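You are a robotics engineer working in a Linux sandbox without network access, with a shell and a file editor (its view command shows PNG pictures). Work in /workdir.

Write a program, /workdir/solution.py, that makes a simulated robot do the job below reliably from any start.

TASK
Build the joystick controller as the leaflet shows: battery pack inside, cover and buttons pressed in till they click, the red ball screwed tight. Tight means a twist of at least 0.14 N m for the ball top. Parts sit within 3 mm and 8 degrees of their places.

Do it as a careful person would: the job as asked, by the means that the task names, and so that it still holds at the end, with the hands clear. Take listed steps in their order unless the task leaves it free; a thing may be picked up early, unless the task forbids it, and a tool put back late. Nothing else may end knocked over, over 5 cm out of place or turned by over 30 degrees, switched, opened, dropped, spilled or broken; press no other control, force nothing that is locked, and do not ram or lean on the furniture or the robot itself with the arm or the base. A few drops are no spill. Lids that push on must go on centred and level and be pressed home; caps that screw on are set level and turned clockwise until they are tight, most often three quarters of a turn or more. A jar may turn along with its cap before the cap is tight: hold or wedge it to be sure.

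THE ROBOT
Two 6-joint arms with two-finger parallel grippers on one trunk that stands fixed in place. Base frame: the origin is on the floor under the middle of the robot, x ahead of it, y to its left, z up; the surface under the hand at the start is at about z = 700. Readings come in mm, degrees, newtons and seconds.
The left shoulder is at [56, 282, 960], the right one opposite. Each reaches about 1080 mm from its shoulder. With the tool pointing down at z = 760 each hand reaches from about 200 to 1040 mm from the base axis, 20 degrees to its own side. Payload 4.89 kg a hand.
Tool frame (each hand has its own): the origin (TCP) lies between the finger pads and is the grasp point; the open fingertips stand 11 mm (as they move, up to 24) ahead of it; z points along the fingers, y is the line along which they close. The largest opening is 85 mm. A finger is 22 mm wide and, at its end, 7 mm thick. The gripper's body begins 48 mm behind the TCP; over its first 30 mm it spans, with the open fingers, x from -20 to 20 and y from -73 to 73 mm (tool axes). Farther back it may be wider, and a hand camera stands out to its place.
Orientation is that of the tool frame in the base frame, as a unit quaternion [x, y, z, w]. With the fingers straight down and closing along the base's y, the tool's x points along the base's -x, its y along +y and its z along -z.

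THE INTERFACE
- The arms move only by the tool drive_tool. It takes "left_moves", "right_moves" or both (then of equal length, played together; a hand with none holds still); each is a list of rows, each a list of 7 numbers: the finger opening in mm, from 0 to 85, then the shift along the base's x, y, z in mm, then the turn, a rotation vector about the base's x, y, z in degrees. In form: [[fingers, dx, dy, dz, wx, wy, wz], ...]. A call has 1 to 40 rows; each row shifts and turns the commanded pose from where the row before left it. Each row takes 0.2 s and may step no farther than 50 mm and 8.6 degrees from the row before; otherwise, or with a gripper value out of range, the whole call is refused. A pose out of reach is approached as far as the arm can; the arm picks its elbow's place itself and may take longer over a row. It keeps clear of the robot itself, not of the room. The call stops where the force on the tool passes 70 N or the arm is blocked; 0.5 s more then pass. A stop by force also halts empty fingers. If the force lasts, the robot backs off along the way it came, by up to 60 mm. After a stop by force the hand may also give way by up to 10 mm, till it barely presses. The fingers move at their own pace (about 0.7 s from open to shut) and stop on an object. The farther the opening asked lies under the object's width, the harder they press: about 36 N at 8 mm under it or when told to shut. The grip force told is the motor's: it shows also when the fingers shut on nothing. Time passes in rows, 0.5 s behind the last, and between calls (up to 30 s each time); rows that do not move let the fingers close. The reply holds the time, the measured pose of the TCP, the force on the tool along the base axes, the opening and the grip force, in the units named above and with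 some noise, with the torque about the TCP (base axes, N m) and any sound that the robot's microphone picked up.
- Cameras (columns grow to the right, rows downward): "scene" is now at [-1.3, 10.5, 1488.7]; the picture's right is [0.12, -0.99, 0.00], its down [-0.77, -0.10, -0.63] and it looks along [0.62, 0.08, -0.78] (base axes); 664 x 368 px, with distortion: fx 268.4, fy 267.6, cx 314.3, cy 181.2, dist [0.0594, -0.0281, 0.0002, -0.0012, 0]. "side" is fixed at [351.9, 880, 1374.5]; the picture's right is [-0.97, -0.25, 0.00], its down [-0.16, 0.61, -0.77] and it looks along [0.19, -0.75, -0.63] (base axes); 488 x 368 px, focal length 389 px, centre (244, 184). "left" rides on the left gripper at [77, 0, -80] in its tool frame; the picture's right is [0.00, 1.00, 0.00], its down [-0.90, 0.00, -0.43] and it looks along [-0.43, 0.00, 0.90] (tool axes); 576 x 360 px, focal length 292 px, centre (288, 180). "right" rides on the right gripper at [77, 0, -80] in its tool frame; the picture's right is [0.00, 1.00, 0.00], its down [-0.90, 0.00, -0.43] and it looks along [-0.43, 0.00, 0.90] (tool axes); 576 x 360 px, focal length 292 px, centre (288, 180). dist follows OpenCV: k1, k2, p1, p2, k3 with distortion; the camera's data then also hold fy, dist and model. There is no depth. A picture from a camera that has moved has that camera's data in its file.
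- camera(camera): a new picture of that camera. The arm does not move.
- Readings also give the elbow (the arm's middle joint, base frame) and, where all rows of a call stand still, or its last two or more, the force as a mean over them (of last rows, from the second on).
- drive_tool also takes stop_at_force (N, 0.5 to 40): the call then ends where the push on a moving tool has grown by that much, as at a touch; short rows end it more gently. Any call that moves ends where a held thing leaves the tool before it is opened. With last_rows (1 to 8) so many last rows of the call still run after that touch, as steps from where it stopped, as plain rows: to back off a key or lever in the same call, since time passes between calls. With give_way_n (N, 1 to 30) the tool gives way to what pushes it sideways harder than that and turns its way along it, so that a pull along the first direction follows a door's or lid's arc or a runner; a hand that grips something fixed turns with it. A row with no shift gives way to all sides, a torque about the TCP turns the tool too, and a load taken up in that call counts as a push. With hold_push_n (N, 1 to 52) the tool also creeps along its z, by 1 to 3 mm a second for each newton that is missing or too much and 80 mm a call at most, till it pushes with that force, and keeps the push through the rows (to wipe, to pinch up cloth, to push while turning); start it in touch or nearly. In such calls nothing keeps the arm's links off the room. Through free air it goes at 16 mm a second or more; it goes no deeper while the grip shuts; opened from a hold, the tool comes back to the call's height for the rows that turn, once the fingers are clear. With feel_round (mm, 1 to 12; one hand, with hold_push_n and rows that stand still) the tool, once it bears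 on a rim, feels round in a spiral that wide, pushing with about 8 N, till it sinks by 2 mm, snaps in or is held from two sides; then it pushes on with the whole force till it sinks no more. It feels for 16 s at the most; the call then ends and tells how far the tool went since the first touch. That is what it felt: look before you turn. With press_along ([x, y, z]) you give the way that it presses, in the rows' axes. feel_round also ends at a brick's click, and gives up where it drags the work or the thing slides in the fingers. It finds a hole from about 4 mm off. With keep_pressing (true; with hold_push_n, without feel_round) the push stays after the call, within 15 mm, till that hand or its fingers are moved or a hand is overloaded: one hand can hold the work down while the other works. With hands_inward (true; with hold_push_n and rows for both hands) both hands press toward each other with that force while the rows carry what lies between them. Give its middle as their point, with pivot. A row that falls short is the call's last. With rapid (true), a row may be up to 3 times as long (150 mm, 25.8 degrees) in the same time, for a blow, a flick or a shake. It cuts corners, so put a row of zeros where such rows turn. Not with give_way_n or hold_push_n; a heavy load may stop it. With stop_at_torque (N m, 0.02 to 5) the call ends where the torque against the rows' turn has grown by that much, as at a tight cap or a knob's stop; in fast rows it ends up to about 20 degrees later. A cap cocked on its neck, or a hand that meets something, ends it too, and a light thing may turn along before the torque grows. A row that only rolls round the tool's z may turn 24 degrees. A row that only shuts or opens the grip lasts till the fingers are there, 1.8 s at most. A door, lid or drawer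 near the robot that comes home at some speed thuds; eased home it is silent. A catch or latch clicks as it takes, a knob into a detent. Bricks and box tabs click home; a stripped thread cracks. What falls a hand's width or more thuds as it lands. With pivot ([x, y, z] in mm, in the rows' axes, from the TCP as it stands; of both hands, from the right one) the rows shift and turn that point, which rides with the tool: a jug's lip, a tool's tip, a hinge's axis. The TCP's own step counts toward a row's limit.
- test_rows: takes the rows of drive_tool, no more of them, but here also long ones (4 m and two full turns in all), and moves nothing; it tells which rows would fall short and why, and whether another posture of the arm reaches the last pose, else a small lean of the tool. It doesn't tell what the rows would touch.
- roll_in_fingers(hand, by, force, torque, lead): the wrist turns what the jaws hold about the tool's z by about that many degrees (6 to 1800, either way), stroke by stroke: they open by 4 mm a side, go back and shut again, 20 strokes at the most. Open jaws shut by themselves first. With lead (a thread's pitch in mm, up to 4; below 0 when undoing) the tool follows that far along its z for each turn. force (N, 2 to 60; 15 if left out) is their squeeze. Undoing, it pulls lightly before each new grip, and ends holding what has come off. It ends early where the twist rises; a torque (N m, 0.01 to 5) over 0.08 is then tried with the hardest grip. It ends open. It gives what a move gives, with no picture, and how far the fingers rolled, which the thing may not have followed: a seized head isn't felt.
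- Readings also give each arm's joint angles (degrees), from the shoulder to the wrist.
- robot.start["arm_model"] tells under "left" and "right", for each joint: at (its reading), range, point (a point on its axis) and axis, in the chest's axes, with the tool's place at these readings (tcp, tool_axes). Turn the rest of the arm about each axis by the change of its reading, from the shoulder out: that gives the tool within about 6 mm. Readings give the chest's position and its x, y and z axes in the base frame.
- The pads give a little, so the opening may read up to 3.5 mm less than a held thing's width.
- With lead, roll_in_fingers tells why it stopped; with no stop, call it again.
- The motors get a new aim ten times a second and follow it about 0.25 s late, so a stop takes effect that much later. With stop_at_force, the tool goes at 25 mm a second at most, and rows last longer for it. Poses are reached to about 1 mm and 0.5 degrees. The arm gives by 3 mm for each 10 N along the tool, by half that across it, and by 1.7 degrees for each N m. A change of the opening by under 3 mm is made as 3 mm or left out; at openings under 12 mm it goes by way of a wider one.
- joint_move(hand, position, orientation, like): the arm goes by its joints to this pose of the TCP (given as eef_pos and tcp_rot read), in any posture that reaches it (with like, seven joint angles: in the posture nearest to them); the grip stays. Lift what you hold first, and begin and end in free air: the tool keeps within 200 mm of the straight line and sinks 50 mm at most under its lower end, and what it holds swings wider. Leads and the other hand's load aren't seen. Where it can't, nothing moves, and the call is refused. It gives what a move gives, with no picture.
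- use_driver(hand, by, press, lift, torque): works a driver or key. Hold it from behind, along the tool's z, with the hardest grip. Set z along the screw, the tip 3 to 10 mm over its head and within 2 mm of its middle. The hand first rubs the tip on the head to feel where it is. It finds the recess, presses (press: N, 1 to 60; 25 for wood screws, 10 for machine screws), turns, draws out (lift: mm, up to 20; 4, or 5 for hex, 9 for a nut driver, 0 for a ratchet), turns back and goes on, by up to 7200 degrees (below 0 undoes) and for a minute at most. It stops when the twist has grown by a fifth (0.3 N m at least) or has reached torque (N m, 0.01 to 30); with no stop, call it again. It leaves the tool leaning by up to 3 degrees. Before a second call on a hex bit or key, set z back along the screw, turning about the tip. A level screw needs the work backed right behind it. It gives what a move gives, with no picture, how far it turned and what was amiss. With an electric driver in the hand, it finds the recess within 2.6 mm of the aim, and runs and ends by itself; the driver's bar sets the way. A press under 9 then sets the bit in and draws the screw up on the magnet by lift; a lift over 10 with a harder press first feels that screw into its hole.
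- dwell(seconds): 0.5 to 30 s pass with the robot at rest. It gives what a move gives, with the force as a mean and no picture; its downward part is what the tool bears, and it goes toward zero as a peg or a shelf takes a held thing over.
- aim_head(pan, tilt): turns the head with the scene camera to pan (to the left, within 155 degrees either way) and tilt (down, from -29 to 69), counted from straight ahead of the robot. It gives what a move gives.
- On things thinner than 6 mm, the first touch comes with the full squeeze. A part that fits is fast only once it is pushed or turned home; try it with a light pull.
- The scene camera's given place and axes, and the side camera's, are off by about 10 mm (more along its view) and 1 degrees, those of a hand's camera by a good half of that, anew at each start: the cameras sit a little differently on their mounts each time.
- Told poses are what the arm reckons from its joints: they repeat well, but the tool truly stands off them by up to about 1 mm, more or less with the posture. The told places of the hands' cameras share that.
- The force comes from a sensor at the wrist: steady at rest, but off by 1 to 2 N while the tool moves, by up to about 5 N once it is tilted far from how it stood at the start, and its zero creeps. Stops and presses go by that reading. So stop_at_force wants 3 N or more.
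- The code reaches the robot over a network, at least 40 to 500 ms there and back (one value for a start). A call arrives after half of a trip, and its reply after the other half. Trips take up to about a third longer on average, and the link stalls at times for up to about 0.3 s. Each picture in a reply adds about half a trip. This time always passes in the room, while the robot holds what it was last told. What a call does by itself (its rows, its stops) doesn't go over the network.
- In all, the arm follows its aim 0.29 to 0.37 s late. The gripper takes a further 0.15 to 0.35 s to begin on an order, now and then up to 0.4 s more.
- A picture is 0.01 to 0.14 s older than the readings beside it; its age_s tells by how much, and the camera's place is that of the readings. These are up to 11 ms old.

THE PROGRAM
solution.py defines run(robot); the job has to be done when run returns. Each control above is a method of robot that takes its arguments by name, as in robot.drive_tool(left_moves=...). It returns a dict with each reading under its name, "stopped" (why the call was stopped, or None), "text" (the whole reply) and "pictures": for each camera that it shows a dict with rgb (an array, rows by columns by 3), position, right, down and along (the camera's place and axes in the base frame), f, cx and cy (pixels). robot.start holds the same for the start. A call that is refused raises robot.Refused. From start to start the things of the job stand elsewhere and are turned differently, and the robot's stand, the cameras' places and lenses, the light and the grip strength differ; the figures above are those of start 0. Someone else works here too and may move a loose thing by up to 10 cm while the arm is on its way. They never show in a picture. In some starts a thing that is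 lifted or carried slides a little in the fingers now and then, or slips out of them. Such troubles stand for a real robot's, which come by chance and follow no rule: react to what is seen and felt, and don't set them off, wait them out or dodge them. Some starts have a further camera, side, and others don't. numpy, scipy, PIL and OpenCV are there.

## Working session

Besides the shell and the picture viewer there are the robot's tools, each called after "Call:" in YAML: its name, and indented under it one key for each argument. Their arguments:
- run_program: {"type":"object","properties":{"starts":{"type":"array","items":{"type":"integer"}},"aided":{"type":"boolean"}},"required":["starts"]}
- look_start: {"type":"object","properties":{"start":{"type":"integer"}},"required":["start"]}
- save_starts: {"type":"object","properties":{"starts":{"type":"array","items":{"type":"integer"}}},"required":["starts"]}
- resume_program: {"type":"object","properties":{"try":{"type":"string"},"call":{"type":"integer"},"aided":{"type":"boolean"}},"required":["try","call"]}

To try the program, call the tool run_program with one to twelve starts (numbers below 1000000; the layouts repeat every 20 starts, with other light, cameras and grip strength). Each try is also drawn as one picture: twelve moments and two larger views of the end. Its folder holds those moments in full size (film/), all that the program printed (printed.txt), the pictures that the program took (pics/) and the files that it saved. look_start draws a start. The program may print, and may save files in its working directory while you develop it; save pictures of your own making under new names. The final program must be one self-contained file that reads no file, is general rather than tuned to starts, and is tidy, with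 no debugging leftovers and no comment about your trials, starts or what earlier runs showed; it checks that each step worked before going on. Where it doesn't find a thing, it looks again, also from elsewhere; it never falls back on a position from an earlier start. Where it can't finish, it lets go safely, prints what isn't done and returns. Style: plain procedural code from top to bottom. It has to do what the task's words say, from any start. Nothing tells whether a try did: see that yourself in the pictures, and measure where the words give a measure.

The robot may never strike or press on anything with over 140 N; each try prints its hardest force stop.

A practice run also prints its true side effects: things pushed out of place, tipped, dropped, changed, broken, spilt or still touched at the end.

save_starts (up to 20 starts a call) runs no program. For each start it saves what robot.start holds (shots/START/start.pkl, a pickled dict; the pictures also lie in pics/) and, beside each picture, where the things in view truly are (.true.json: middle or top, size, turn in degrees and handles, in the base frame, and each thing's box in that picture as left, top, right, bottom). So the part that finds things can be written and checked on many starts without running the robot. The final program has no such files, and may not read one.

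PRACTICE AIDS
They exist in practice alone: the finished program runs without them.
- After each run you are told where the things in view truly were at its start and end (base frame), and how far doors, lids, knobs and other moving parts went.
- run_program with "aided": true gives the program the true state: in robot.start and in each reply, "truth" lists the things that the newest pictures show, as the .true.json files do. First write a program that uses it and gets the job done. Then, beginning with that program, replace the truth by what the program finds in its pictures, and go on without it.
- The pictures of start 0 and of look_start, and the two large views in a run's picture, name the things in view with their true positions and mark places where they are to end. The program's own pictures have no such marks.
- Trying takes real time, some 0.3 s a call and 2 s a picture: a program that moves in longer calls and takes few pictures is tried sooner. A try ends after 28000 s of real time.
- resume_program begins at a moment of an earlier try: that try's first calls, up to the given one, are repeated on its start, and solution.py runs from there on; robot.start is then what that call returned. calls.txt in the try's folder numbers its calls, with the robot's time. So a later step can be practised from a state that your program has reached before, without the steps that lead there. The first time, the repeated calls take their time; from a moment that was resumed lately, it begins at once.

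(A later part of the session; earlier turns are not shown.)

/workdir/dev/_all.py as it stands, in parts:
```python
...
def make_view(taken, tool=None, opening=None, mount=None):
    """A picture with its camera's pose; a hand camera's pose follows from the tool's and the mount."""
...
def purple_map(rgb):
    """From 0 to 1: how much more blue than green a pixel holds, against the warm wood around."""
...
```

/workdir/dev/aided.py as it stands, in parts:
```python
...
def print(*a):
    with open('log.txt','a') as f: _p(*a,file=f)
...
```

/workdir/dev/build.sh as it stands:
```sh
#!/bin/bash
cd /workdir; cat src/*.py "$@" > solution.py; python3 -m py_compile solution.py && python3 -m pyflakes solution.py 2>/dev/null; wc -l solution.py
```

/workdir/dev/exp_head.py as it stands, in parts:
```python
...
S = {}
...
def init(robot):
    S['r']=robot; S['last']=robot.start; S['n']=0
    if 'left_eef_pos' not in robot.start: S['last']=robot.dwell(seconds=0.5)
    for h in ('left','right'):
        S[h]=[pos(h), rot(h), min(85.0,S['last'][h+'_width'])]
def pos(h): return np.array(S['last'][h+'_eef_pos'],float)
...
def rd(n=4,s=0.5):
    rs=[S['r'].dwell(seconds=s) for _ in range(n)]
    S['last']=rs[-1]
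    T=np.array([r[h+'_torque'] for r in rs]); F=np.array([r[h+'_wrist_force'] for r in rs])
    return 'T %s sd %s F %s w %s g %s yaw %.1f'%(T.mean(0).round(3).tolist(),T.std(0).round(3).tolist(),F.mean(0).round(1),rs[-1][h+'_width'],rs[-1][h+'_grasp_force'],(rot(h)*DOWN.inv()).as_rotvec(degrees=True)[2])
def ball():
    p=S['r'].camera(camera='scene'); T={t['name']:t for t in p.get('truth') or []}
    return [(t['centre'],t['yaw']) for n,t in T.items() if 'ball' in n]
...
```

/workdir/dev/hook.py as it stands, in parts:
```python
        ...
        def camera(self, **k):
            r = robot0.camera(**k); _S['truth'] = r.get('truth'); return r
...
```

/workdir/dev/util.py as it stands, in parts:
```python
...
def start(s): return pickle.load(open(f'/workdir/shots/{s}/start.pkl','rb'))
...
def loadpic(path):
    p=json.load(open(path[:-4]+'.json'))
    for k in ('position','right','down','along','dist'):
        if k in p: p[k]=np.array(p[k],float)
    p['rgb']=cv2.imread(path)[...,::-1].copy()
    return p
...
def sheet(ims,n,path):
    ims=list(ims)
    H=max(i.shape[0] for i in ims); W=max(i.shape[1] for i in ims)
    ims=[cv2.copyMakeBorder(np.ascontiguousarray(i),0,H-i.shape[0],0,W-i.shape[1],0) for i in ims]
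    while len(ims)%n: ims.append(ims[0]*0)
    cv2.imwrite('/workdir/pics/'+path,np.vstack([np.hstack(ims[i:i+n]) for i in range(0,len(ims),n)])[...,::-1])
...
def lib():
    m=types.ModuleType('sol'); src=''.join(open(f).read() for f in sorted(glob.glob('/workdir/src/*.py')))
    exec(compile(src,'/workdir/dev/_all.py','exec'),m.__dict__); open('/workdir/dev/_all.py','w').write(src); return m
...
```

View /workdir/pics/c.png

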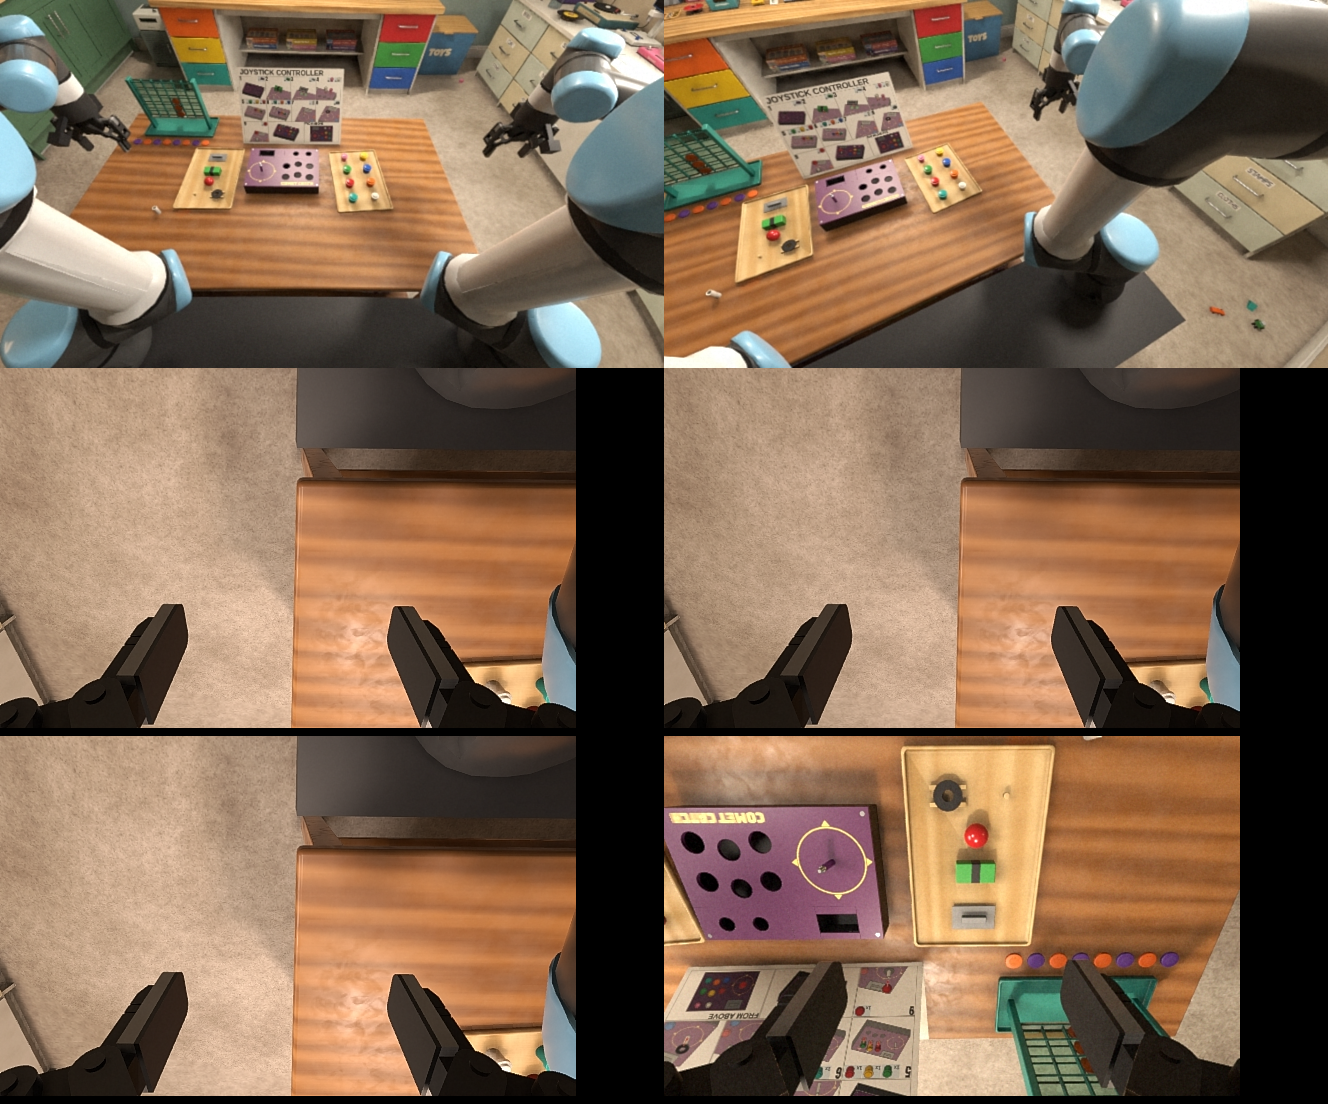

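```bash
cd /workdir && ls shots | tr '\n' ' '; python3 - <<'EOF'
import sys; sys.path.insert(0,'dev')
from util import *
d='runs/026_start40/pics/'
m=lib(); ims=[]
for f in (d+'005_scene.png',d+'007_scene.png','runs/026_start41/pics/005_scene.png'):
    p=loadpic(f); v=m.make_view(p)
    ims+= [p['rgb'],np.dstack([(255*m.purple_map(v['rgb'])).astype(np.uint8)]*3)]
    rgb=v['rgb']; blue = np.log((rgb[..., 2] + 6) / (rgb[..., 1] + 6)); red = np.log((rgb[..., 0] + 6) / (rgb[..., 1] + 6))
    print('wood',np.median(blue[red > np.median(red)]))
p=loadpic(d+'005_scene.png'); rgb=m.make_view(p)['rgb']
for n,(x,y) in dict(panel=(283,180),panel2=(283,160),cap=(620,200),table=(300,240),tray=(220,185)).items():
    c=np.median(rgb[y-2:y+3,x-2:x+3].reshape(-1,3),0); print(n,c,np.log((c+6)/(c[1]+6)))
sheet(ims,2,'c.png')
EOF
```

```text
0 1 10 11 12 13 14 15 16 17 18 19 2 3 4 5 6 7 8 9 wood -0.27520502
wood -0.36150628
wood -0.20708197
panel [198.53 164.38 163.2 ] [ 0.18  0.   -0.01]
panel2 [215.1  175.54 177.3 ] [0.2  0.   0.01]
cap [ 81.42  99.6  103.74] [-0.19  0.    0.04]
table [201.81 144.02  98.15] [ 0.33  0.   -0.36]
tray [211.09 165.48 103.37] [ 0.24  0.   -0.45]
```

View /workdir/pics/c.png

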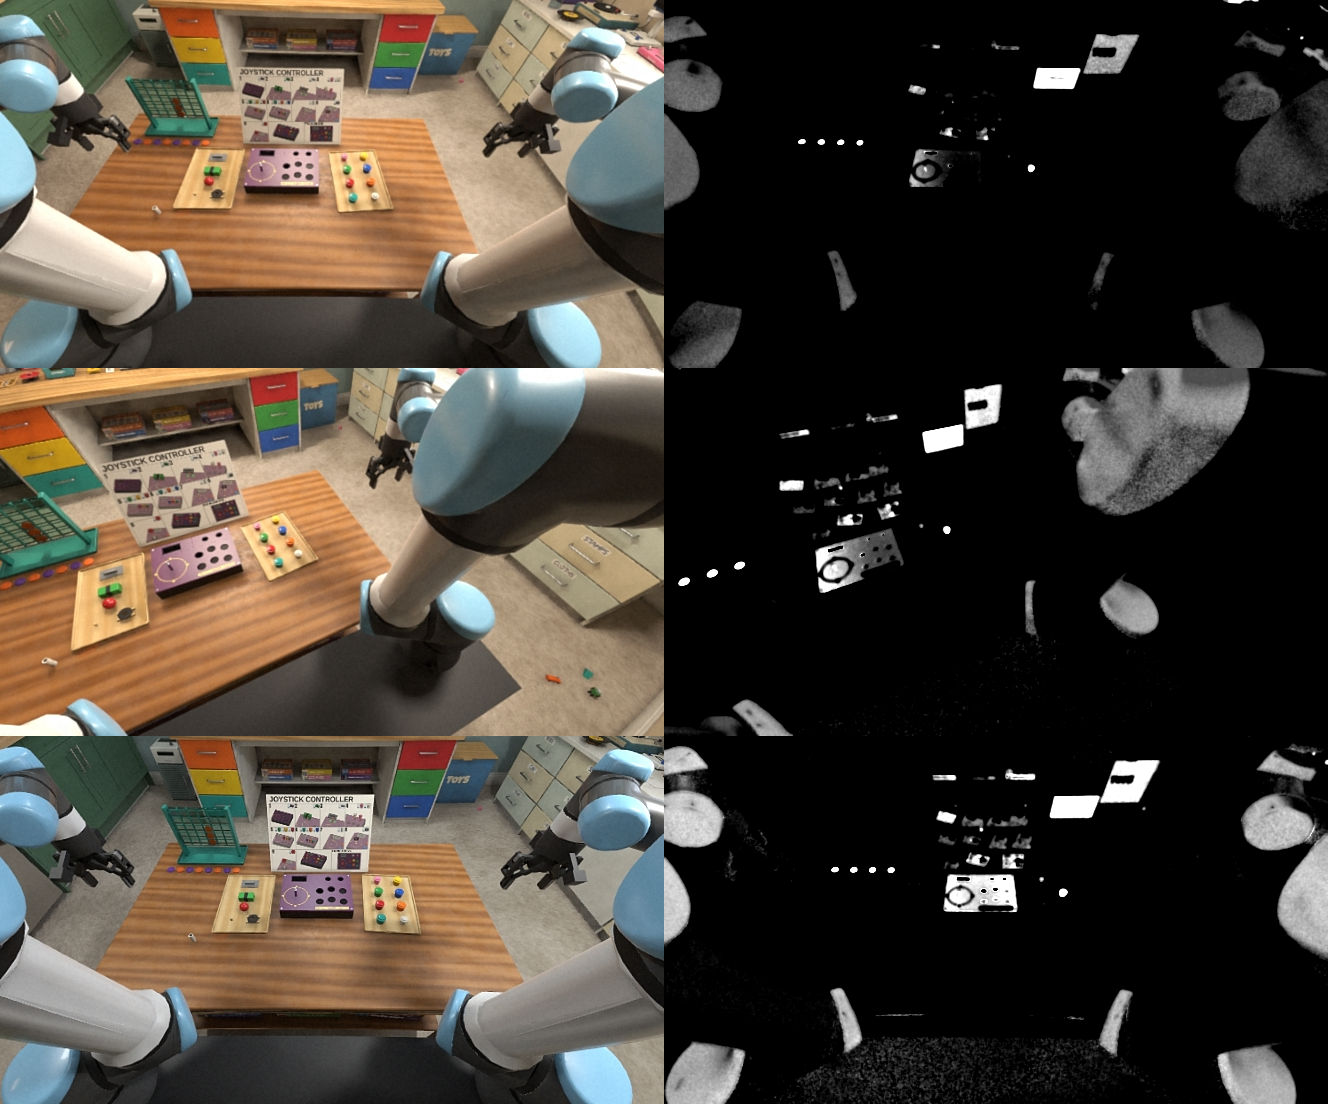

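Call:
save_starts:
  starts: [1000,1001,1002,1003,1004,1005,1006,1007,1008,1009,1010,1011,1012,1013,1014,1015,1016,1017,1018,1019]

```text
shots/1000: start.pkl, pics/000_scene.true.json, pics/000_right.true.json, pics/000_left.true.json, pics/000_side.true.json
shots/1001: start.pkl, pics/000_scene.true.json, pics/000_right.true.json, pics/000_left.true.json, pics/000_side.true.json
shots/1002: start.pkl, pics/000_scene.true.json, pics/000_right.true.json, pics/000_left.true.json, pics/000_side.true.json
shots/1003: start.pkl, pics/000_scene.true.json, pics/000_right.true.json, pics/000_left.true.json, pics/000_side.true.json
shots/1004: start.pkl, pics/000_scene.true.json, pics/000_right.true.json, pics/000_left.true.json, pics/000_side.true.json
shots/1005: start.pkl, pics/000_scene.true.json, pics/000_right.true.json, pics/000_left.true.json, pics/000_side.true.json
shots/1006: start.pkl, pics/000_scene.true.json, pics/000_right.true.json, pics/000_left.true.json, pics/000_side.true.json
shots/1007: start.pkl, pics/000_scene.true.json, pics/000_right.true.json, pics/000_left.true.json, pics/000_side.true.json
shots/1008: start.pkl, pics/000_scene.true.json, pics/000_right.true.json, pics/000_left.true.json, pics/000_side.true.json
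shots/1009: start.pkl, pics/000_scene.true.json, pics/000_right.true.json, pics/000_left.true.json, pics/000_side.true.json
shots/1010: start.pkl, pics/000_scene.true.json, pics/000_right.true.json, pics/000_left.true.json, pics/000_side.true.json
shots/1011: start.pkl, pics/000_scene.true.json, pics/000_right.true.json, pics/000_left.true.json, pics/000_side.true.json
shots/1012: start.pkl, pics/000_scene.true.json, pics/000_right.true.json, pics/000_left.true.json, pics/000_side.true.json
shots/1013: start.pkl, pics/000_scene.true.json, pics/000_right.true.json, pics/000_left.true.json, pics/000_side.true.json
shots/1014: start.pkl, pics/000_scene.true.json, pics/000_right.true.json, pics/000_left.true.json, pics/000_side.true.json
shots/1015: start.pkl, pics/000_scene.true.json, pics/000_right.true.json, pics/000_left.true.json, pics/000_side.true.json
shots/1016: start.pkl, pics/000_scene.true.json, pics/000_right.true.json, pics/000_left.true.json, pics/000_side.true.json
shots/1017: start.pkl, pics/000_scene.true.json, pics/000_right.true.json, pics/000_left.true.json, pics/000_side.true.json
shots/1018: start.pkl, pics/000_scene.true.json, pics/000_right.true.json, pics/000_left.true.json, pics/000_side.true.json
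shots/1019: start.pkl, pics/000_scene.true.json, pics/000_right.true.json, pics/000_left.true.json, pics/000_side.true.json
```

```bash
cd /workdir; cat dev/exp_head.py; awk '{d=$2-p; p=$2; if(d>7) print $0, d}' runs/026_start51/calls.txt | head -40; ls runs/026_start51/pics | grep png | wc -l; ls runs/026_start51/pics | grep png | tr '\n' ' '
```

```text
import numpy as np, cv2, pickle
from scipy.spatial.transform import Rotation as Rot
np.set_printoptions(suppress=True,precision=2,linewidth=150)
DOWN = Rot.from_quat([0,1,0,0])
S = {}
def ori(yaw=0, pitch=0, roll=0):
    return Rot.from_euler('z', yaw, degrees=True)*Rot.from_euler('x', roll, degrees=True)*Rot.from_euler('y', -pitch, degrees=True)*DOWN
def init(robot):
    S['r']=robot; S['last']=robot.start; S['n']=0
    if 'left_eef_pos' not in robot.start: S['last']=robot.dwell(seconds=0.5)
    for h in ('left','right'):
        S[h]=[pos(h), rot(h), min(85.0,S['last'][h+'_width'])]
def pos(h): return np.array(S['last'][h+'_eef_pos'],float)
def rot(h): return Rot.from_quat(S['last'][h+'_tcp_rot'])
KNOWN=('t:','left_','right_','chest','head','left joints','right joints')
def show(h,r,tag=''):
    extra=[l for l in r['text'].split('\n') if not l.startswith(KNOWN) and 'changed by as much' not in l]
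    print(tag,h,'at',r[h+'_eef_pos'],'F',r[h+'_wrist_force'],'T',r[h+'_torque'],'w',r[h+'_width'],r[h+'_grasp_force'],'t',r['t'],(r['stopped'] or '')[:18],extra or '')
def go(h, p=None, R=None, w=None, step=45, hold=0, d=None, tag='', **kw):
    p0,R0,w0=S[h]
    if d is not None: p=p0+d
    p=p0 if p is None else np.array(p,float); R=R0 if R is None else R; w=w0 if w is None else w
    d=p-p0; rv=(R*R0.inv()).as_rotvec(degrees=True)
    n=int(max(1,np.ceil(np.linalg.norm(d)/step),np.ceil(np.linalg.norm(rv)/8)))
    rows=[[float(w)]+list(map(float,d/n))+list(map(float,rv/n))]*n+[[float(w),0,0,0,0,0,0]]*hold
    r=S['r'].drive_tool(**{h+'_moves':rows},**kw)
    S[h]=[p,R,w]; S['last']=r
    if r['stopped'] or 'hold_push_n' in kw or np.linalg.norm(pos(h)-p)>4:
        S[h][0]=pos(h); S[h][1]=rot(h)
    show(h,r,tag+' '+str(np.round(p,1)))
    return r
def exact(h,p,R=None,**kw):
    go(h,p,R,hold=1,**kw)
    for i in range(3):
        e=np.array(p)-pos(h)
        if np.abs(e[:2]).max()<0.45 and abs(e[2])<1: break
        go(h,d=e*(0.7 if np.abs(e).max()<2 else 1),hold=1,tag='  fix')
def snap(h,name,cam=None):
    r=S['last']; p=S['r'].camera(camera=cam or h); h=cam if cam in('left','right') else h
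    pickle.dump(dict(pic=p['pictures'][cam or h],pos=r[h+'_eef_pos'],rot=r[h+'_tcp_rot'],w=r[h+'_width'],truth=p.get('truth'),all={k:v for k,v in r.items() if k not in('pictures','truth')}),open(name+'.pkl','wb'))
    return {t['name']:t for t in p.get('truth') or []}
def tell(T,n):
    t=T.get(n); print('   TRUTH',n,t and (t['centre'],t['yaw'],t['tilt'],t['foot_top_z']))
def campose(h,c,R):
    return np.array(c,float)-R.apply([77,0,-80])
def view(h,target,dist,yaw,pitch,name,dv=0,w=None):
    R=ori(yaw,pitch)
    a=R.apply([-0.43,0,0.903]); dn=R.apply([-0.903,0,-0.43])
    c=np.array(target,float)-a*dist+dn*dv
    r=go(h,campose(h,c,R),R,w=w,hold=2)
    return snap(h,name)
def tip(w): return 11+np.sqrt(57.5**2-(37-(85-w)/2)**2)-44
def L(*a):
    with open('log.txt','a') as f: print(*a,file=f)
h='left'
def rd(n=4,s=0.5):
    rs=[S['r'].dwell(seconds=s) for _ in range(n)]
    S['last']=rs[-1]
    T=np.array([r[h+'_torque'] for r in rs]); F=np.array([r[h+'_wrist_force'] for r in rs])
    return 'T %s sd %s F %s w %s g %s yaw %.1f'%(T.mean(0).round(3).tolist(),T.std(0).round(3).tolist(),F.mean(0).round(1),rs[-1][h+'_width'],rs[-1][h+'_grasp_force'],(rot(h)*DOWN.inv()).as_rotvec(degrees=True)[2])
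def ball():
    p=S['r'].camera(camera='scene'); T={t['name']:t for t in p.get('truth') or []}
    return [(t['centre'],t['yaw']) for n,t in T.items() if 'ball' in n]
show=lambda *a,**k:None
def roll(**k):
    r=S['r'].roll_in_fingers(hand=h,**k); S['last']=r; S[h]=[pos(h),rot(h),r[h+'_width']]
    L('roll',k,pos(h),[l for l in r['text'].split('\n') if not l.startswith(KNOWN)],ball())
496 881.9 s roll_in_fingers 55.4
497 938.6 s roll_in_fingers 56.7
498 995.5 s roll_in_fingers 56.9
499 1037.4 s roll_in_fingers 41.9
82
000_left.png 000_right.png 000_scene.png 000_side.png 005_scene.png 009_right.png 012_right.png 016_right.png 020_right.png 023_right.png 028_left.png 032_left.png 036_left.png 039_left.png 043_left.png 047_left.png 051_left.png 057_left.png 061_left.png 068_left.png 086_left.png 092_left.png 096_left.png 103_left.png 124_right.png 127_right.png 133_right.png 137_right.png 144_right.png 163_right.png 169_right.png 172_right.png 179_right.png 193_right.png 199_right.png 202_right.png 209_right.png 226_right.png 232_right.png 237_right.png 240_right.png 246_right.png 249_right.png 255_right.png 275_right.png 280_right.png 283_right.png 290_right.png 308_right.png 313_right.png 317_right.png 323_right.png 338_right.png 343_right.png 346_right.png 353_right.png 370_right.png 375_right.png 378_right.png 385_right.png 405_left.png 410_left.png 413_left.png 420_left.png 428_left.png 432_left.png 437_left.png 440_left.png 448_left.png 456_left.png 460_left.png 465_left.png 469_left.png 476_left.png 485_left.png 496_left.png 506_left.png 525_left.png 530_left.png 533_left.png 540_left.png 566_left.png 
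```

```bash
cd /workdir && cp solution.py final_026.py && cat dev/exp_head.py > solution.py && cat >> solution.py <<'EOF'
def run(robot):
    print([l for l in robot.start['text'].split('\n') if not l.startswith(('right','chest','head','left_joint','left_elbow'))])
    init(robot); S['last']=robot.dwell(seconds=0.5)
    print(ball(), rd())
EOF
```

```text
(no output)
```

Call:
resume_program:
  try: "026_start41"
  call: 442
  aided: true

```text
start 41: the program ran to its end; ended at 894 s after 6 calls; force stops 0; side effects: none; picture: runs/028_start41/film.png
truly, at the start (base frame, mm): battery pack middle [690.0, 275.0, 717.0], turned -90.0 degrees; lever sleeve middle [498.0, 428.0, 716.0], turned -140.0 degrees; dust washer middle [585.0, 235.0, 714.0], turned -90.0 degrees; red arcade button middle [648.0, -240.0, 721.0], turned 176.0 degrees; yellow arcade button middle [778.0, -329.0, 721.0], turned 176.0 degrees; green arcade button middle [716.0, -245.0, 721.0], turned 176.0 degrees; blue arcade button middle [710.0, -324.0, 721.0], turned 176.0 degrees; orange arcade button middle [642.0, -320.0, 721.0], turned 176.0 degrees; teal arcade button middle [580.0, -235.0, 721.0], turned 176.0 degrees; small white arcade button middle [574.0, -315.0, 721.0], turned 176.0 degrees; small pink arcade button middle [784.0, -249.0, 721.0], turned 176.0 degrees; battery cover middle [770.0, 275.0, 714.0], turned -90.0 degrees; ball top middle [637.0, 275.0, 721.0], turned -180.0 degrees; button tray middle [679.0, -282.0, 706.0], turned -94.0 degrees; joystick controller case middle [690.0, 0.0, 748.0], turned -90.0 degrees; lever parts tray middle [675.0, 275.0, 708.0], turned -90.0 degrees
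truly, at the end (base frame, mm): battery pack middle [758.0, 71.0, 735.0], turned -90.0 degrees; lever sleeve middle [665.0, 78.0, 769.0], turned -135.0 degrees; dust washer middle [665.0, 79.0, 754.0], turned -90.0 degrees; red arcade button middle [692.0, -11.0, 747.0], turned 169.0 degrees; yellow arcade button middle [702.0, -55.0, 747.0], turned 174.0 degrees; green arcade button middle [692.0, -99.0, 747.0], turned 173.0 degrees; blue arcade button middle [638.0, -11.0, 747.0], turned 172.0 degrees; orange arcade button middle [648.0, -55.0, 747.0], turned 172.0 degrees; teal arcade button middle [638.0, -99.0, 747.0], turned 172.0 degrees; small white arcade button middle [758.0, -44.0, 747.0], turned 174.0 degrees; small pink arcade button middle [758.0, -94.0, 747.0], turned 173.0 degrees; battery cover middle [758.0, 71.0, 758.0], turned -89.0 degrees; ball top middle [664.0, 79.0, 802.0], turned 59.0 degrees; joystick controller case middle [690.0, 1.0, 748.0], turned -90.0 degrees; lever parts tray middle [675.0, 275.0, 708.0], turned -90.0 degrees; joystick controller leaflet middle [948.0, -12.0, 833.0], turned -90.0 degrees
['t: 888.0', 'left_eef_pos: [663.9, 78.6, 817.1]', 'left_tcp_rot: [0.589, 0.808, 0.011, -0.004]', 'left_wrist_force: [0.2, 0.4, 0.9]', 'left_mean force: [-0.03, 0.5, 0.89]', 'left_torque: [-0.08, 0.03, 0.02]', 'left_width: 51.2', 'left_grasp_force: 0.0', 'fingers rolled: 477.0', 'strokes: 5', 'stopped: the twist at the wrist rose to the torque asked for']
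[([664.0, 79.0, 802.0], 59.0)] T [-0.075, 0.02, 0.03] sd [0.015, 0.025, 0.0] F [0.2 0.4 0.9] w 51.2 g 0.0 yaw -72.2
```

Call:
resume_program:
  try: "026_start41"
  call: 446
  aided: true

```text
start 41: the program ran to its end; ended at 906 s after 6 calls; force stops 0; side effects: joy ball is still touched; picture: runs/029_start41/film.png
truly, at the start (base frame, mm): battery pack middle [690.0, 275.0, 717.0], turned -90.0 degrees; lever sleeve middle [498.0, 428.0, 716.0], turned -140.0 degrees; dust washer middle [585.0, 235.0, 714.0], turned -90.0 degrees; red arcade button middle [648.0, -240.0, 721.0], turned 176.0 degrees; yellow arcade button middle [778.0, -329.0, 721.0], turned 176.0 degrees; green arcade button middle [716.0, -245.0, 721.0], turned 176.0 degrees; blue arcade button middle [710.0, -324.0, 721.0], turned 176.0 degrees; orange arcade button middle [642.0, -320.0, 721.0], turned 176.0 degrees; teal arcade button middle [580.0, -235.0, 721.0], turned 176.0 degrees; small white arcade button middle [574.0, -315.0, 721.0], turned 176.0 degrees; small pink arcade button middle [784.0, -249.0, 721.0], turned 176.0 degrees; battery cover middle [770.0, 275.0, 714.0], turned -90.0 degrees; ball top middle [637.0, 275.0, 721.0], turned -180.0 degrees; button tray middle [679.0, -282.0, 706.0], turned -94.0 degrees; joystick controller case middle [690.0, 0.0, 748.0], turned -90.0 degrees; lever parts tray middle [675.0, 275.0, 708.0], turned -90.0 degrees
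truly, at the end (base frame, mm): lever sleeve middle [665.0, 78.0, 769.0], turned -135.0 degrees; dust washer middle [665.0, 79.0, 754.0], turned -90.0 degrees; red arcade button middle [692.0, -11.0, 747.0], turned 169.0 degrees; yellow arcade button middle [702.0, -55.0, 747.0], turned 174.0 degrees; green arcade button middle [692.0, -99.0, 747.0], turned 173.0 degrees; blue arcade button middle [638.0, -11.0, 747.0], turned 172.0 degrees; orange arcade button middle [648.0, -55.0, 747.0], turned 172.0 degrees; teal arcade button middle [638.0, -99.0, 747.0], turned 172.0 degrees; small white arcade button middle [758.0, -44.0, 747.0], turned 174.0 degrees; small pink arcade button middle [758.0, -94.0, 747.0], turned 173.0 degrees; battery cover middle [757.0, 71.0, 758.0], turned -89.0 degrees; ball top middle [664.0, 79.0, 802.0], turned 44.0 degrees; joystick controller case middle [690.0, 1.0, 748.0], turned -90.0 degrees; lever parts tray middle [675.0, 275.0, 708.0], turned -90.0 degrees; joystick controller leaflet middle [948.0, -12.0, 833.0], turned -90.0 degrees; game chip middle [860.0, 350.0, 703.0], turned 90.0 degrees
['t: 900.5', 'left_eef_pos: [663.7, 78.7, 813.8]', 'left_tcp_rot: [-0.082, 0.997, 0.0, 0.003]', 'left_wrist_force: [0.4, 2.2, 2.5]', 'left_torque: [-0.07, 0.0, -0.04]', 'left_width: 34.0', 'left_grasp_force: 34.2', "left joints allow a turn about the tool's z of: [200.0, -140.0]", 'stopped in row 12 (left hand): the torque grew by the amount asked; the commanded pose is now the measured one']
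[([664.0, 79.0, 802.0], 44.0)] T [-0.085, 0.042, 0.045] sd [0.304, 0.053, 0.05] F [0.6 0.4 1.7] w 34.0 g 33.6 yaw 9.8
```

```bash
cd /workdir && cp final_026.py solution.py; python3 - <<'EOF'
import sys; sys.path.insert(0,'dev')
from util import *
d='runs/026_start51/pics/'
ns='226_right 232_right 237_right 240_right 246_right 249_right 255_right 405_left 420_left 428_left 432_left 437_left 440_left 448_left 456_left 460_left 465_left 469_left 476_left 485_left 496_left 506_left 525_left 540_left'.split()
ims=[]
for n in ns:
    im=cv2.resize(cv2.imread(d+n+'.png')[...,::-1],None,fx=.7,fy=.7,interpolation=cv2.INTER_AREA); im=np.ascontiguousarray(im); cv2.putText(im,n,(5,20),0,.6,(255,255,0),2); ims.append(im)
sheet(ims,4,'c.png')
EOF
```

```text
(no output)
```

View /workdir/pics/c.png

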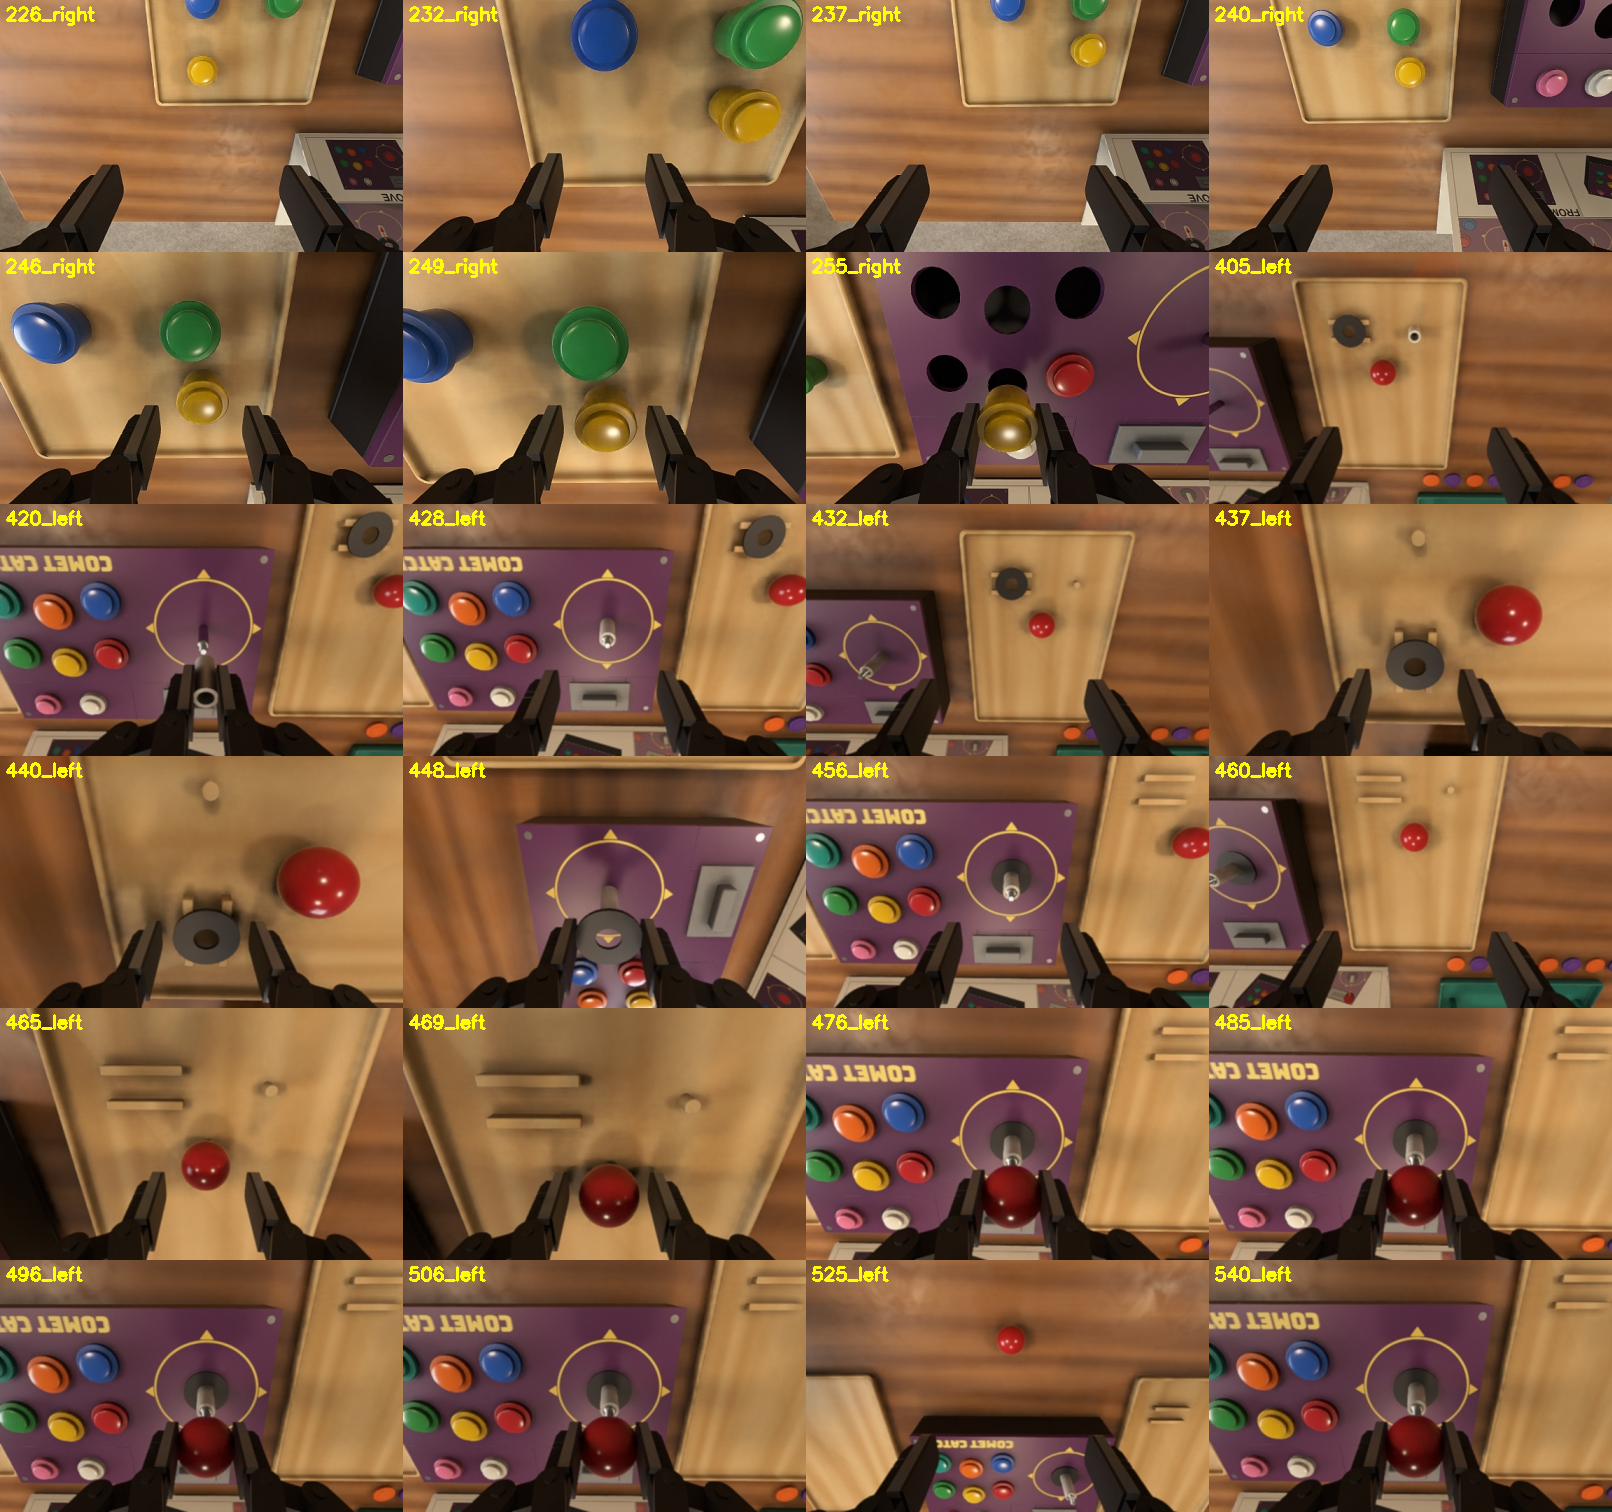

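```bash
cd /workdir; dev/build.sh dev/hook.py
```

```text
1520 solution.py
```

Call:
run_program:
  starts: [51]
  aided: true

```text
start 51: the program ran to its end; ended at 929 s after 426 calls; force stops 0; side effects: none; picture: runs/030_start51/film.png
truly, at the start (base frame, mm): battery pack middle [640.0, 325.0, 717.0], turned -90.0 degrees; lever sleeve middle [535.0, 365.0, 721.0], turned -90.0 degrees; dust washer middle [535.0, 285.0, 714.0], turned -90.0 degrees; red arcade button middle [590.0, -195.0, 721.0], turned -179.0 degrees; yellow arcade button middle [727.0, -274.0, 721.0], turned -179.0 degrees; green arcade button middle [658.0, -195.0, 721.0], turned -179.0 degrees; blue arcade button middle [659.0, -275.0, 721.0], turned -179.0 degrees; orange arcade button middle [591.0, -275.0, 721.0], turned -179.0 degrees; teal arcade button middle [522.0, -196.0, 721.0], turned -179.0 degrees; small white arcade button middle [523.0, -276.0, 721.0], turned -179.0 degrees; small pink arcade button middle [726.0, -194.0, 721.0], turned -179.0 degrees; battery cover middle [720.0, 325.0, 714.0], turned -90.0 degrees; ball top middle [587.0, 325.0, 721.0], turned -180.0 degrees; button tray middle [624.0, -235.0, 706.0], turned -89.0 degrees; lever parts tray middle [625.0, 325.0, 708.0], turned -90.0 degrees; game chip middle [911.0, 500.0, 837.0], turned 91.0 degrees
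truly, at the end (base frame, mm): battery pack middle [707.0, 121.0, 735.0], turned -90.0 degrees; lever sleeve middle [614.0, 128.0, 769.0], turned -90.0 degrees; dust washer middle [614.0, 128.0, 754.0], turned -90.0 degrees; red arcade button middle [642.0, 39.0, 747.0], turned -171.0 degrees; yellow arcade button middle [652.0, -5.0, 747.0], turned -179.0 degrees; green arcade button middle [642.0, -49.0, 747.0], turned -179.0 degrees; blue arcade button middle [588.0, 38.0, 747.0], turned -180.0 degrees; orange arcade button middle [598.0, -5.0, 747.0], turned -179.0 degrees; teal arcade button middle [588.0, -50.0, 747.0], turned -179.0 degrees; small white arcade button middle [708.0, 6.0, 747.0], turned -179.0 degrees; small pink arcade button middle [708.0, -44.0, 747.0], turned -178.0 degrees; battery cover middle [707.0, 121.0, 758.0], turned -89.0 degrees; ball top middle [614.0, 129.0, 802.0], turned 124.0 degrees; lever parts tray middle [625.0, 325.0, 708.0], turned -90.0 degrees; button tray middle [624.0, -235.0, 706.0], turned -89.0 degrees; game chip middle [810.0, 520.0, 703.0], turned 90.0 degrees
The controller is built.
cpu 19 s, pictures 67
```

Call:
save_starts:
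  starts: [1020,1021,1022,1023,1024,1025,1026,1027,1028,1029,1030,1031,1032,1033,1034,1035,1036,1037,1038,1039]

```text
shots/1020: start.pkl, pics/000_scene.true.json, pics/000_right.true.json, pics/000_left.true.json, pics/000_side.true.json
shots/1021: start.pkl, pics/000_scene.true.json, pics/000_right.true.json, pics/000_left.true.json, pics/000_side.true.json
shots/1022: start.pkl, pics/000_scene.true.json, pics/000_right.true.json, pics/000_left.true.json, pics/000_side.true.json
shots/1023: start.pkl, pics/000_scene.true.json, pics/000_right.true.json, pics/000_left.true.json, pics/000_side.true.json
shots/1024: start.pkl, pics/000_scene.true.json, pics/000_right.true.json, pics/000_left.true.json, pics/000_side.true.json
shots/1025: start.pkl, pics/000_scene.true.json, pics/000_right.true.json, pics/000_left.true.json, pics/000_side.true.json
shots/1026: start.pkl, pics/000_scene.true.json, pics/000_right.true.json, pics/000_left.true.json, pics/000_side.true.json
shots/1027: start.pkl, pics/000_scene.true.json, pics/000_right.true.json, pics/000_left.true.json, pics/000_side.true.json
shots/1028: start.pkl, pics/000_scene.true.json, pics/000_right.true.json, pics/000_left.true.json, pics/000_side.true.json
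shots/1029: start.pkl, pics/000_scene.true.json, pics/000_right.true.json, pics/000_left.true.json, pics/000_side.true.json
shots/1030: start.pkl, pics/000_scene.true.json, pics/000_right.true.json, pics/000_left.true.json, pics/000_side.true.json
shots/1031: start.pkl, pics/000_scene.true.json, pics/000_right.true.json, pics/000_left.true.json, pics/000_side.true.json
shots/1032: start.pkl, pics/000_scene.true.json, pics/000_right.true.json, pics/000_left.true.json, pics/000_side.true.json
shots/1033: start.pkl, pics/000_scene.true.json, pics/000_right.true.json, pics/000_left.true.json, pics/000_side.true.json
shots/1034: start.pkl, pics/000_scene.true.json, pics/000_right.true.json, pics/000_left.true.json, pics/000_side.true.json
shots/1035: start.pkl, pics/000_scene.true.json, pics/000_right.true.json, pics/000_left.true.json, pics/000_side.true.json
shots/1036: start.pkl, pics/000_scene.true.json, pics/000_right.true.json, pics/000_left.true.json, pics/000_side.true.json
shots/1037: start.pkl, pics/000_scene.true.json, pics/000_right.true.json, pics/000_left.true.json, pics/000_side.true.json
shots/1038: start.pkl, pics/000_scene.true.json, pics/000_right.true.json, pics/000_left.true.json, pics/000_side.true.json
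shots/1039: start.pkl, pics/000_scene.true.json, pics/000_right.true.json, pics/000_left.true.json, pics/000_side.true.json
```

Call:
save_starts:
  starts: [1040,1041,1042,1043,1044,1045,1046,1047,1048,1049,1050,1051,1052,1053,1054,1055,1056,1057,1058,1059]

```text
shots/1040: start.pkl, pics/000_scene.true.json, pics/000_right.true.json, pics/000_left.true.json, pics/000_side.true.json
shots/1041: start.pkl, pics/000_scene.true.json, pics/000_right.true.json, pics/000_left.true.json, pics/000_side.true.json
shots/1042: start.pkl, pics/000_scene.true.json, pics/000_right.true.json, pics/000_left.true.json, pics/000_side.true.json
shots/1043: start.pkl, pics/000_scene.true.json, pics/000_right.true.json, pics/000_left.true.json, pics/000_side.true.json
shots/1044: start.pkl, pics/000_scene.true.json, pics/000_right.true.json, pics/000_left.true.json, pics/000_side.true.json
shots/1045: start.pkl, pics/000_scene.true.json, pics/000_right.true.json, pics/000_left.true.json, pics/000_side.true.json
shots/1046: start.pkl, pics/000_scene.true.json, pics/000_right.true.json, pics/000_left.true.json, pics/000_side.true.json
shots/1047: start.pkl, pics/000_scene.true.json, pics/000_right.true.json, pics/000_left.true.json, pics/000_side.true.json
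shots/1048: start.pkl, pics/000_scene.true.json, pics/000_right.true.json, pics/000_left.true.json, pics/000_side.true.json
shots/1049: start.pkl, pics/000_scene.true.json, pics/000_right.true.json, pics/000_left.true.json, pics/000_side.true.json
shots/1050: start.pkl, pics/000_scene.true.json, pics/000_right.true.json, pics/000_left.true.json, pics/000_side.true.json
shots/1051: start.pkl, pics/000_scene.true.json, pics/000_right.true.json, pics/000_left.true.json, pics/000_side.true.json
shots/1052: start.pkl, pics/000_scene.true.json, pics/000_right.true.json, pics/000_left.true.json, pics/000_side.true.json
shots/1053: start.pkl, pics/000_scene.true.json, pics/000_right.true.json, pics/000_left.true.json, pics/000_side.true.json
shots/1054: start.pkl, pics/000_scene.true.json, pics/000_right.true.json, pics/000_left.true.json, pics/000_side.true.json
shots/1055: start.pkl, pics/000_scene.true.json, pics/000_right.true.json, pics/000_left.true.json, pics/000_side.true.json
shots/1056: start.pkl, pics/000_scene.true.json, pics/000_right.true.json, pics/000_left.true.json, pics/000_side.true.json
shots/1057: start.pkl, pics/000_scene.true.json, pics/000_right.true.json, pics/000_left.true.json, pics/000_side.true.json
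shots/1058: start.pkl, pics/000_scene.true.json, pics/000_right.true.json, pics/000_left.true.json, pics/000_side.true.json
shots/1059: start.pkl, pics/000_scene.true.json, pics/000_right.true.json, pics/000_left.true.json, pics/000_side.true.json
```

```bash
cd /workdir && sed -n '425,480p' runs/026_start51/calls.txt | tr '\n' ';'; cat runs/026_start51/pics/476_left.json; cat dev/exp_head.py > solution.py && cat >> solution.py <<'EOF'
def run(robot):
    print([l for l in robot.start['text'].split('\n') if not l.startswith(('right','chest','head','left_joint','left_elbow'))])
    init(robot); S['last']=robot.dwell(seconds=0.5)
    p=robot.camera(camera='left')
    print([(t['name'],t['centre'],t['yaw'],t['tilt'],t['foot_top_z']) for t in p['truth'] if any(k in t['name'] for k in ('ball','sleeve','case','washer'))], pos('left'))
EOF
sed -n '/> fit_in  ball/,/screw_down/p' runs/030_start51/log.txt | cut -c1-220
```

```text
425 707.7 s dwell;426 707.9 s camera;427 709.8 s drive_tool;428 711.1 s drive_tool;429 712.4 s drive_tool;430 713.7 s drive_tool;431 715.4 s drive_tool;432 720.4 s drive_tool;433 721.7 s drive_tool;434 723.0 s dwell;435 723.2 s camera;436 725.3 s drive_tool;437 726.6 s drive_tool;438 727.9 s drive_tool;439 729.3 s drive_tool;440 730.6 s drive_tool;441 732.2 s drive_tool;442 737.5 s drive_tool;443 738.8 s drive_tool;444 740.0 s dwell;445 740.2 s camera;446 742.3 s drive_tool;447 743.6 s drive_tool;448 744.9 s drive_tool;449 746.3 s drive_tool;450 747.6 s drive_tool;451 749.3 s drive_tool;452 753.9 s drive_tool;453 755.2 s drive_tool;454 756.4 s dwell;455 756.6 s camera;456 758.7 s drive_tool;457 760.0 s drive_tool;458 761.4 s drive_tool;459 762.7 s drive_tool;460 764.0 s drive_tool;461 765.6 s drive_tool;462 771.6 s drive_tool;463 772.9 s drive_tool;464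 775.9 s drive_tool;465 777.4 s drive_tool;466 779.1 s drive_tool;467 783.4 s drive_tool;468 785.4 s drive_tool;469 786.9 s drive_tool;470 788.4 s drive_tool;471 789.7 s drive_tool;472 791.0 s dwell;473 791.2 s camera;474 793.4 s drive_tool;475 794.9 s drive_tool;476 797.1 s drive_tool;477 798.4 s dwell;478 798.6 s camera;479 802.3 s drive_tool;480 803.5 s dwell;{"position": [538.1, 126.8, 916.3], "right": [-0.0083, 1.0, -0.0005], "down": [0.9082, 0.0078, 0.4185], "along": [0.4184, 0.003, -0.9083], "f": 292.3, "cx": 288.0, "cy": 180.0, "age_s": 0.035} > fit_in  ball
  > find_part  ball
   . drive l (60.0, array([-0.9,  0.3, 10. ,  0. ,  0. ,  0. ]))  at [612.4, 127.7, 869.9] F [-0.2, -0.3, -0.1] w 60.8 t 660.6
   . drive l (85.0, array([  0. , 196.1,  14. ,   0. ,   0. ,   0. ]))  at [613.2, 324.7, 884.4] F [-0.6, -0.3, 0.3] w 85.1 t 662.8
   picture 63 [([587.0, 325.0, 721.0], 180.0, 0)]
   < survey ball = (1.05, P[588.3 324.8 698.5] z[ 0. -0.  1.] y0.0)
  < find_part = (P[588.3 324.8 698.5] z[ 0. -0.  1.] y0.0, view63)
  < choose_grip ball = (R[0. 0. 0.], 49.00, None)
  > take  ball P[588.3 324.8 698.5] z[ 0. -0.  1.] y0.0 view63 R[0. 0. 0.] 49.00
   . drive l (49.0, array([-25.5,   0.7, -14. ,   0. ,   0. ,   0.1]))  at [587.7, 324.4, 870.7] F [-0.1, -0.1, 0.7] w 49.3 t 666.3
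   . drive l (49.0, array([  0. ,   0. , -84.8,   0. ,   0. ,   0. ]))  at [587.4, 324.6, 785.7] F [-0.7, -0.3, 0.7] w 49.3 t 667.9
   . drive l (49.0, array([  0.,   0., -25.,   0.,   0.,   0.])) {'stop_at_force': 5} at [587.3, 324.6, 760.7] F [-0.8, 0.0, 1.3] w 49.3 t 670.0
   picture 64 [([587.0, 325.0, 721.0], 180.0, 0)]
   < refit ball = (P[587.4 324.7 705.5] z[-0. -0.  1.] y0.0, 0.75)
   . drive l (49.0, array([ -0.8,  -0.1, -29. ,   0. ,   0. ,   0. ])) {'stop_at_force': 5} at [586.2, 324.7, 731.5] F [-0.7, -0.6, 0.9] w 49.3 t 674.8
   picture 65 [([587.0, 325.0, 721.0], 180.0, 0)]
   < refit ball = (P[586.7 325.  705.5] z[-0.  0.  1.] y-0.0, 0.80)
   . drive l (25.0, array([0., 0., 0., 0., 0., 0.]))  at [586.3, 324.7, 731.7] F [-1.1, -0.4, 1.2] w 34.7 t 679.2
   . drive l (25.0, array([ 0.,  0., 12.,  0.,  0.,  0.]))  at [586.4, 324.5, 743.1] F [-0.5, -0.1, -0.1] w 34.7 t 680.8
   . drive l (25.0, array([ 0.,  0., 58.,  0.,  0.,  0.]))  at [586.3, 324.6, 801.4] F [-0.3, -0.3, -0.2] w 34.7 t 682.5
  < take = True
  > lead_in 
   . drive l (25.0, array([-1.1, -0.1, 34. ,  0.1,  0.2, -0.1]))  at [585.3, 324.6, 835.4] F [-1.2, 0.1, 0.2] w 34.7 t 684.0
   . drive l (25.0, array([  27.8, -196.8,   -0. ,   -0.1,    0. ,    0.1]))  at [612.6, 128.1, 835.1] F [-0.6, -0.1, 0.0] w 34.7 t 686.8
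   picture 66 [([613.0, 129.0, 825.0], 180.0, 0)]
   < check_grip ball P[-0.5  0.  26.2] z[ 0.  0. -1.] y0.0 
     case P[639.3  49.9 753.5] z[0. 0. 1.] y-0.0 share 0.86
   < track_case = True
   . drive l (25.0, array([ -0.2,   0.2, -11. ,   0. ,   0. ,  -0.1]))  at [612.7, 128.3, 824.1] F [0.1, -0.3, 0.4] w 34.7 t 690.1
   . drive l (25.0, array([ 0.8, -0.3,  0. ,  0. ,  0. ,  0. ]))  at [613.7, 128.1, 824.0] F [-0.2, 0.0, 0.0] w 34.7 t 691.4
   . drive l (25.0, array([ 0.,  0., -9.,  0.,  0.,  0.])) {'stop_at_force': 4} at [613.5, 128.1, 819.8] F [0.2, -0.4, -1.2] w 34.7 t 693.3
  < lead_in = True
  > screw_down  None
```

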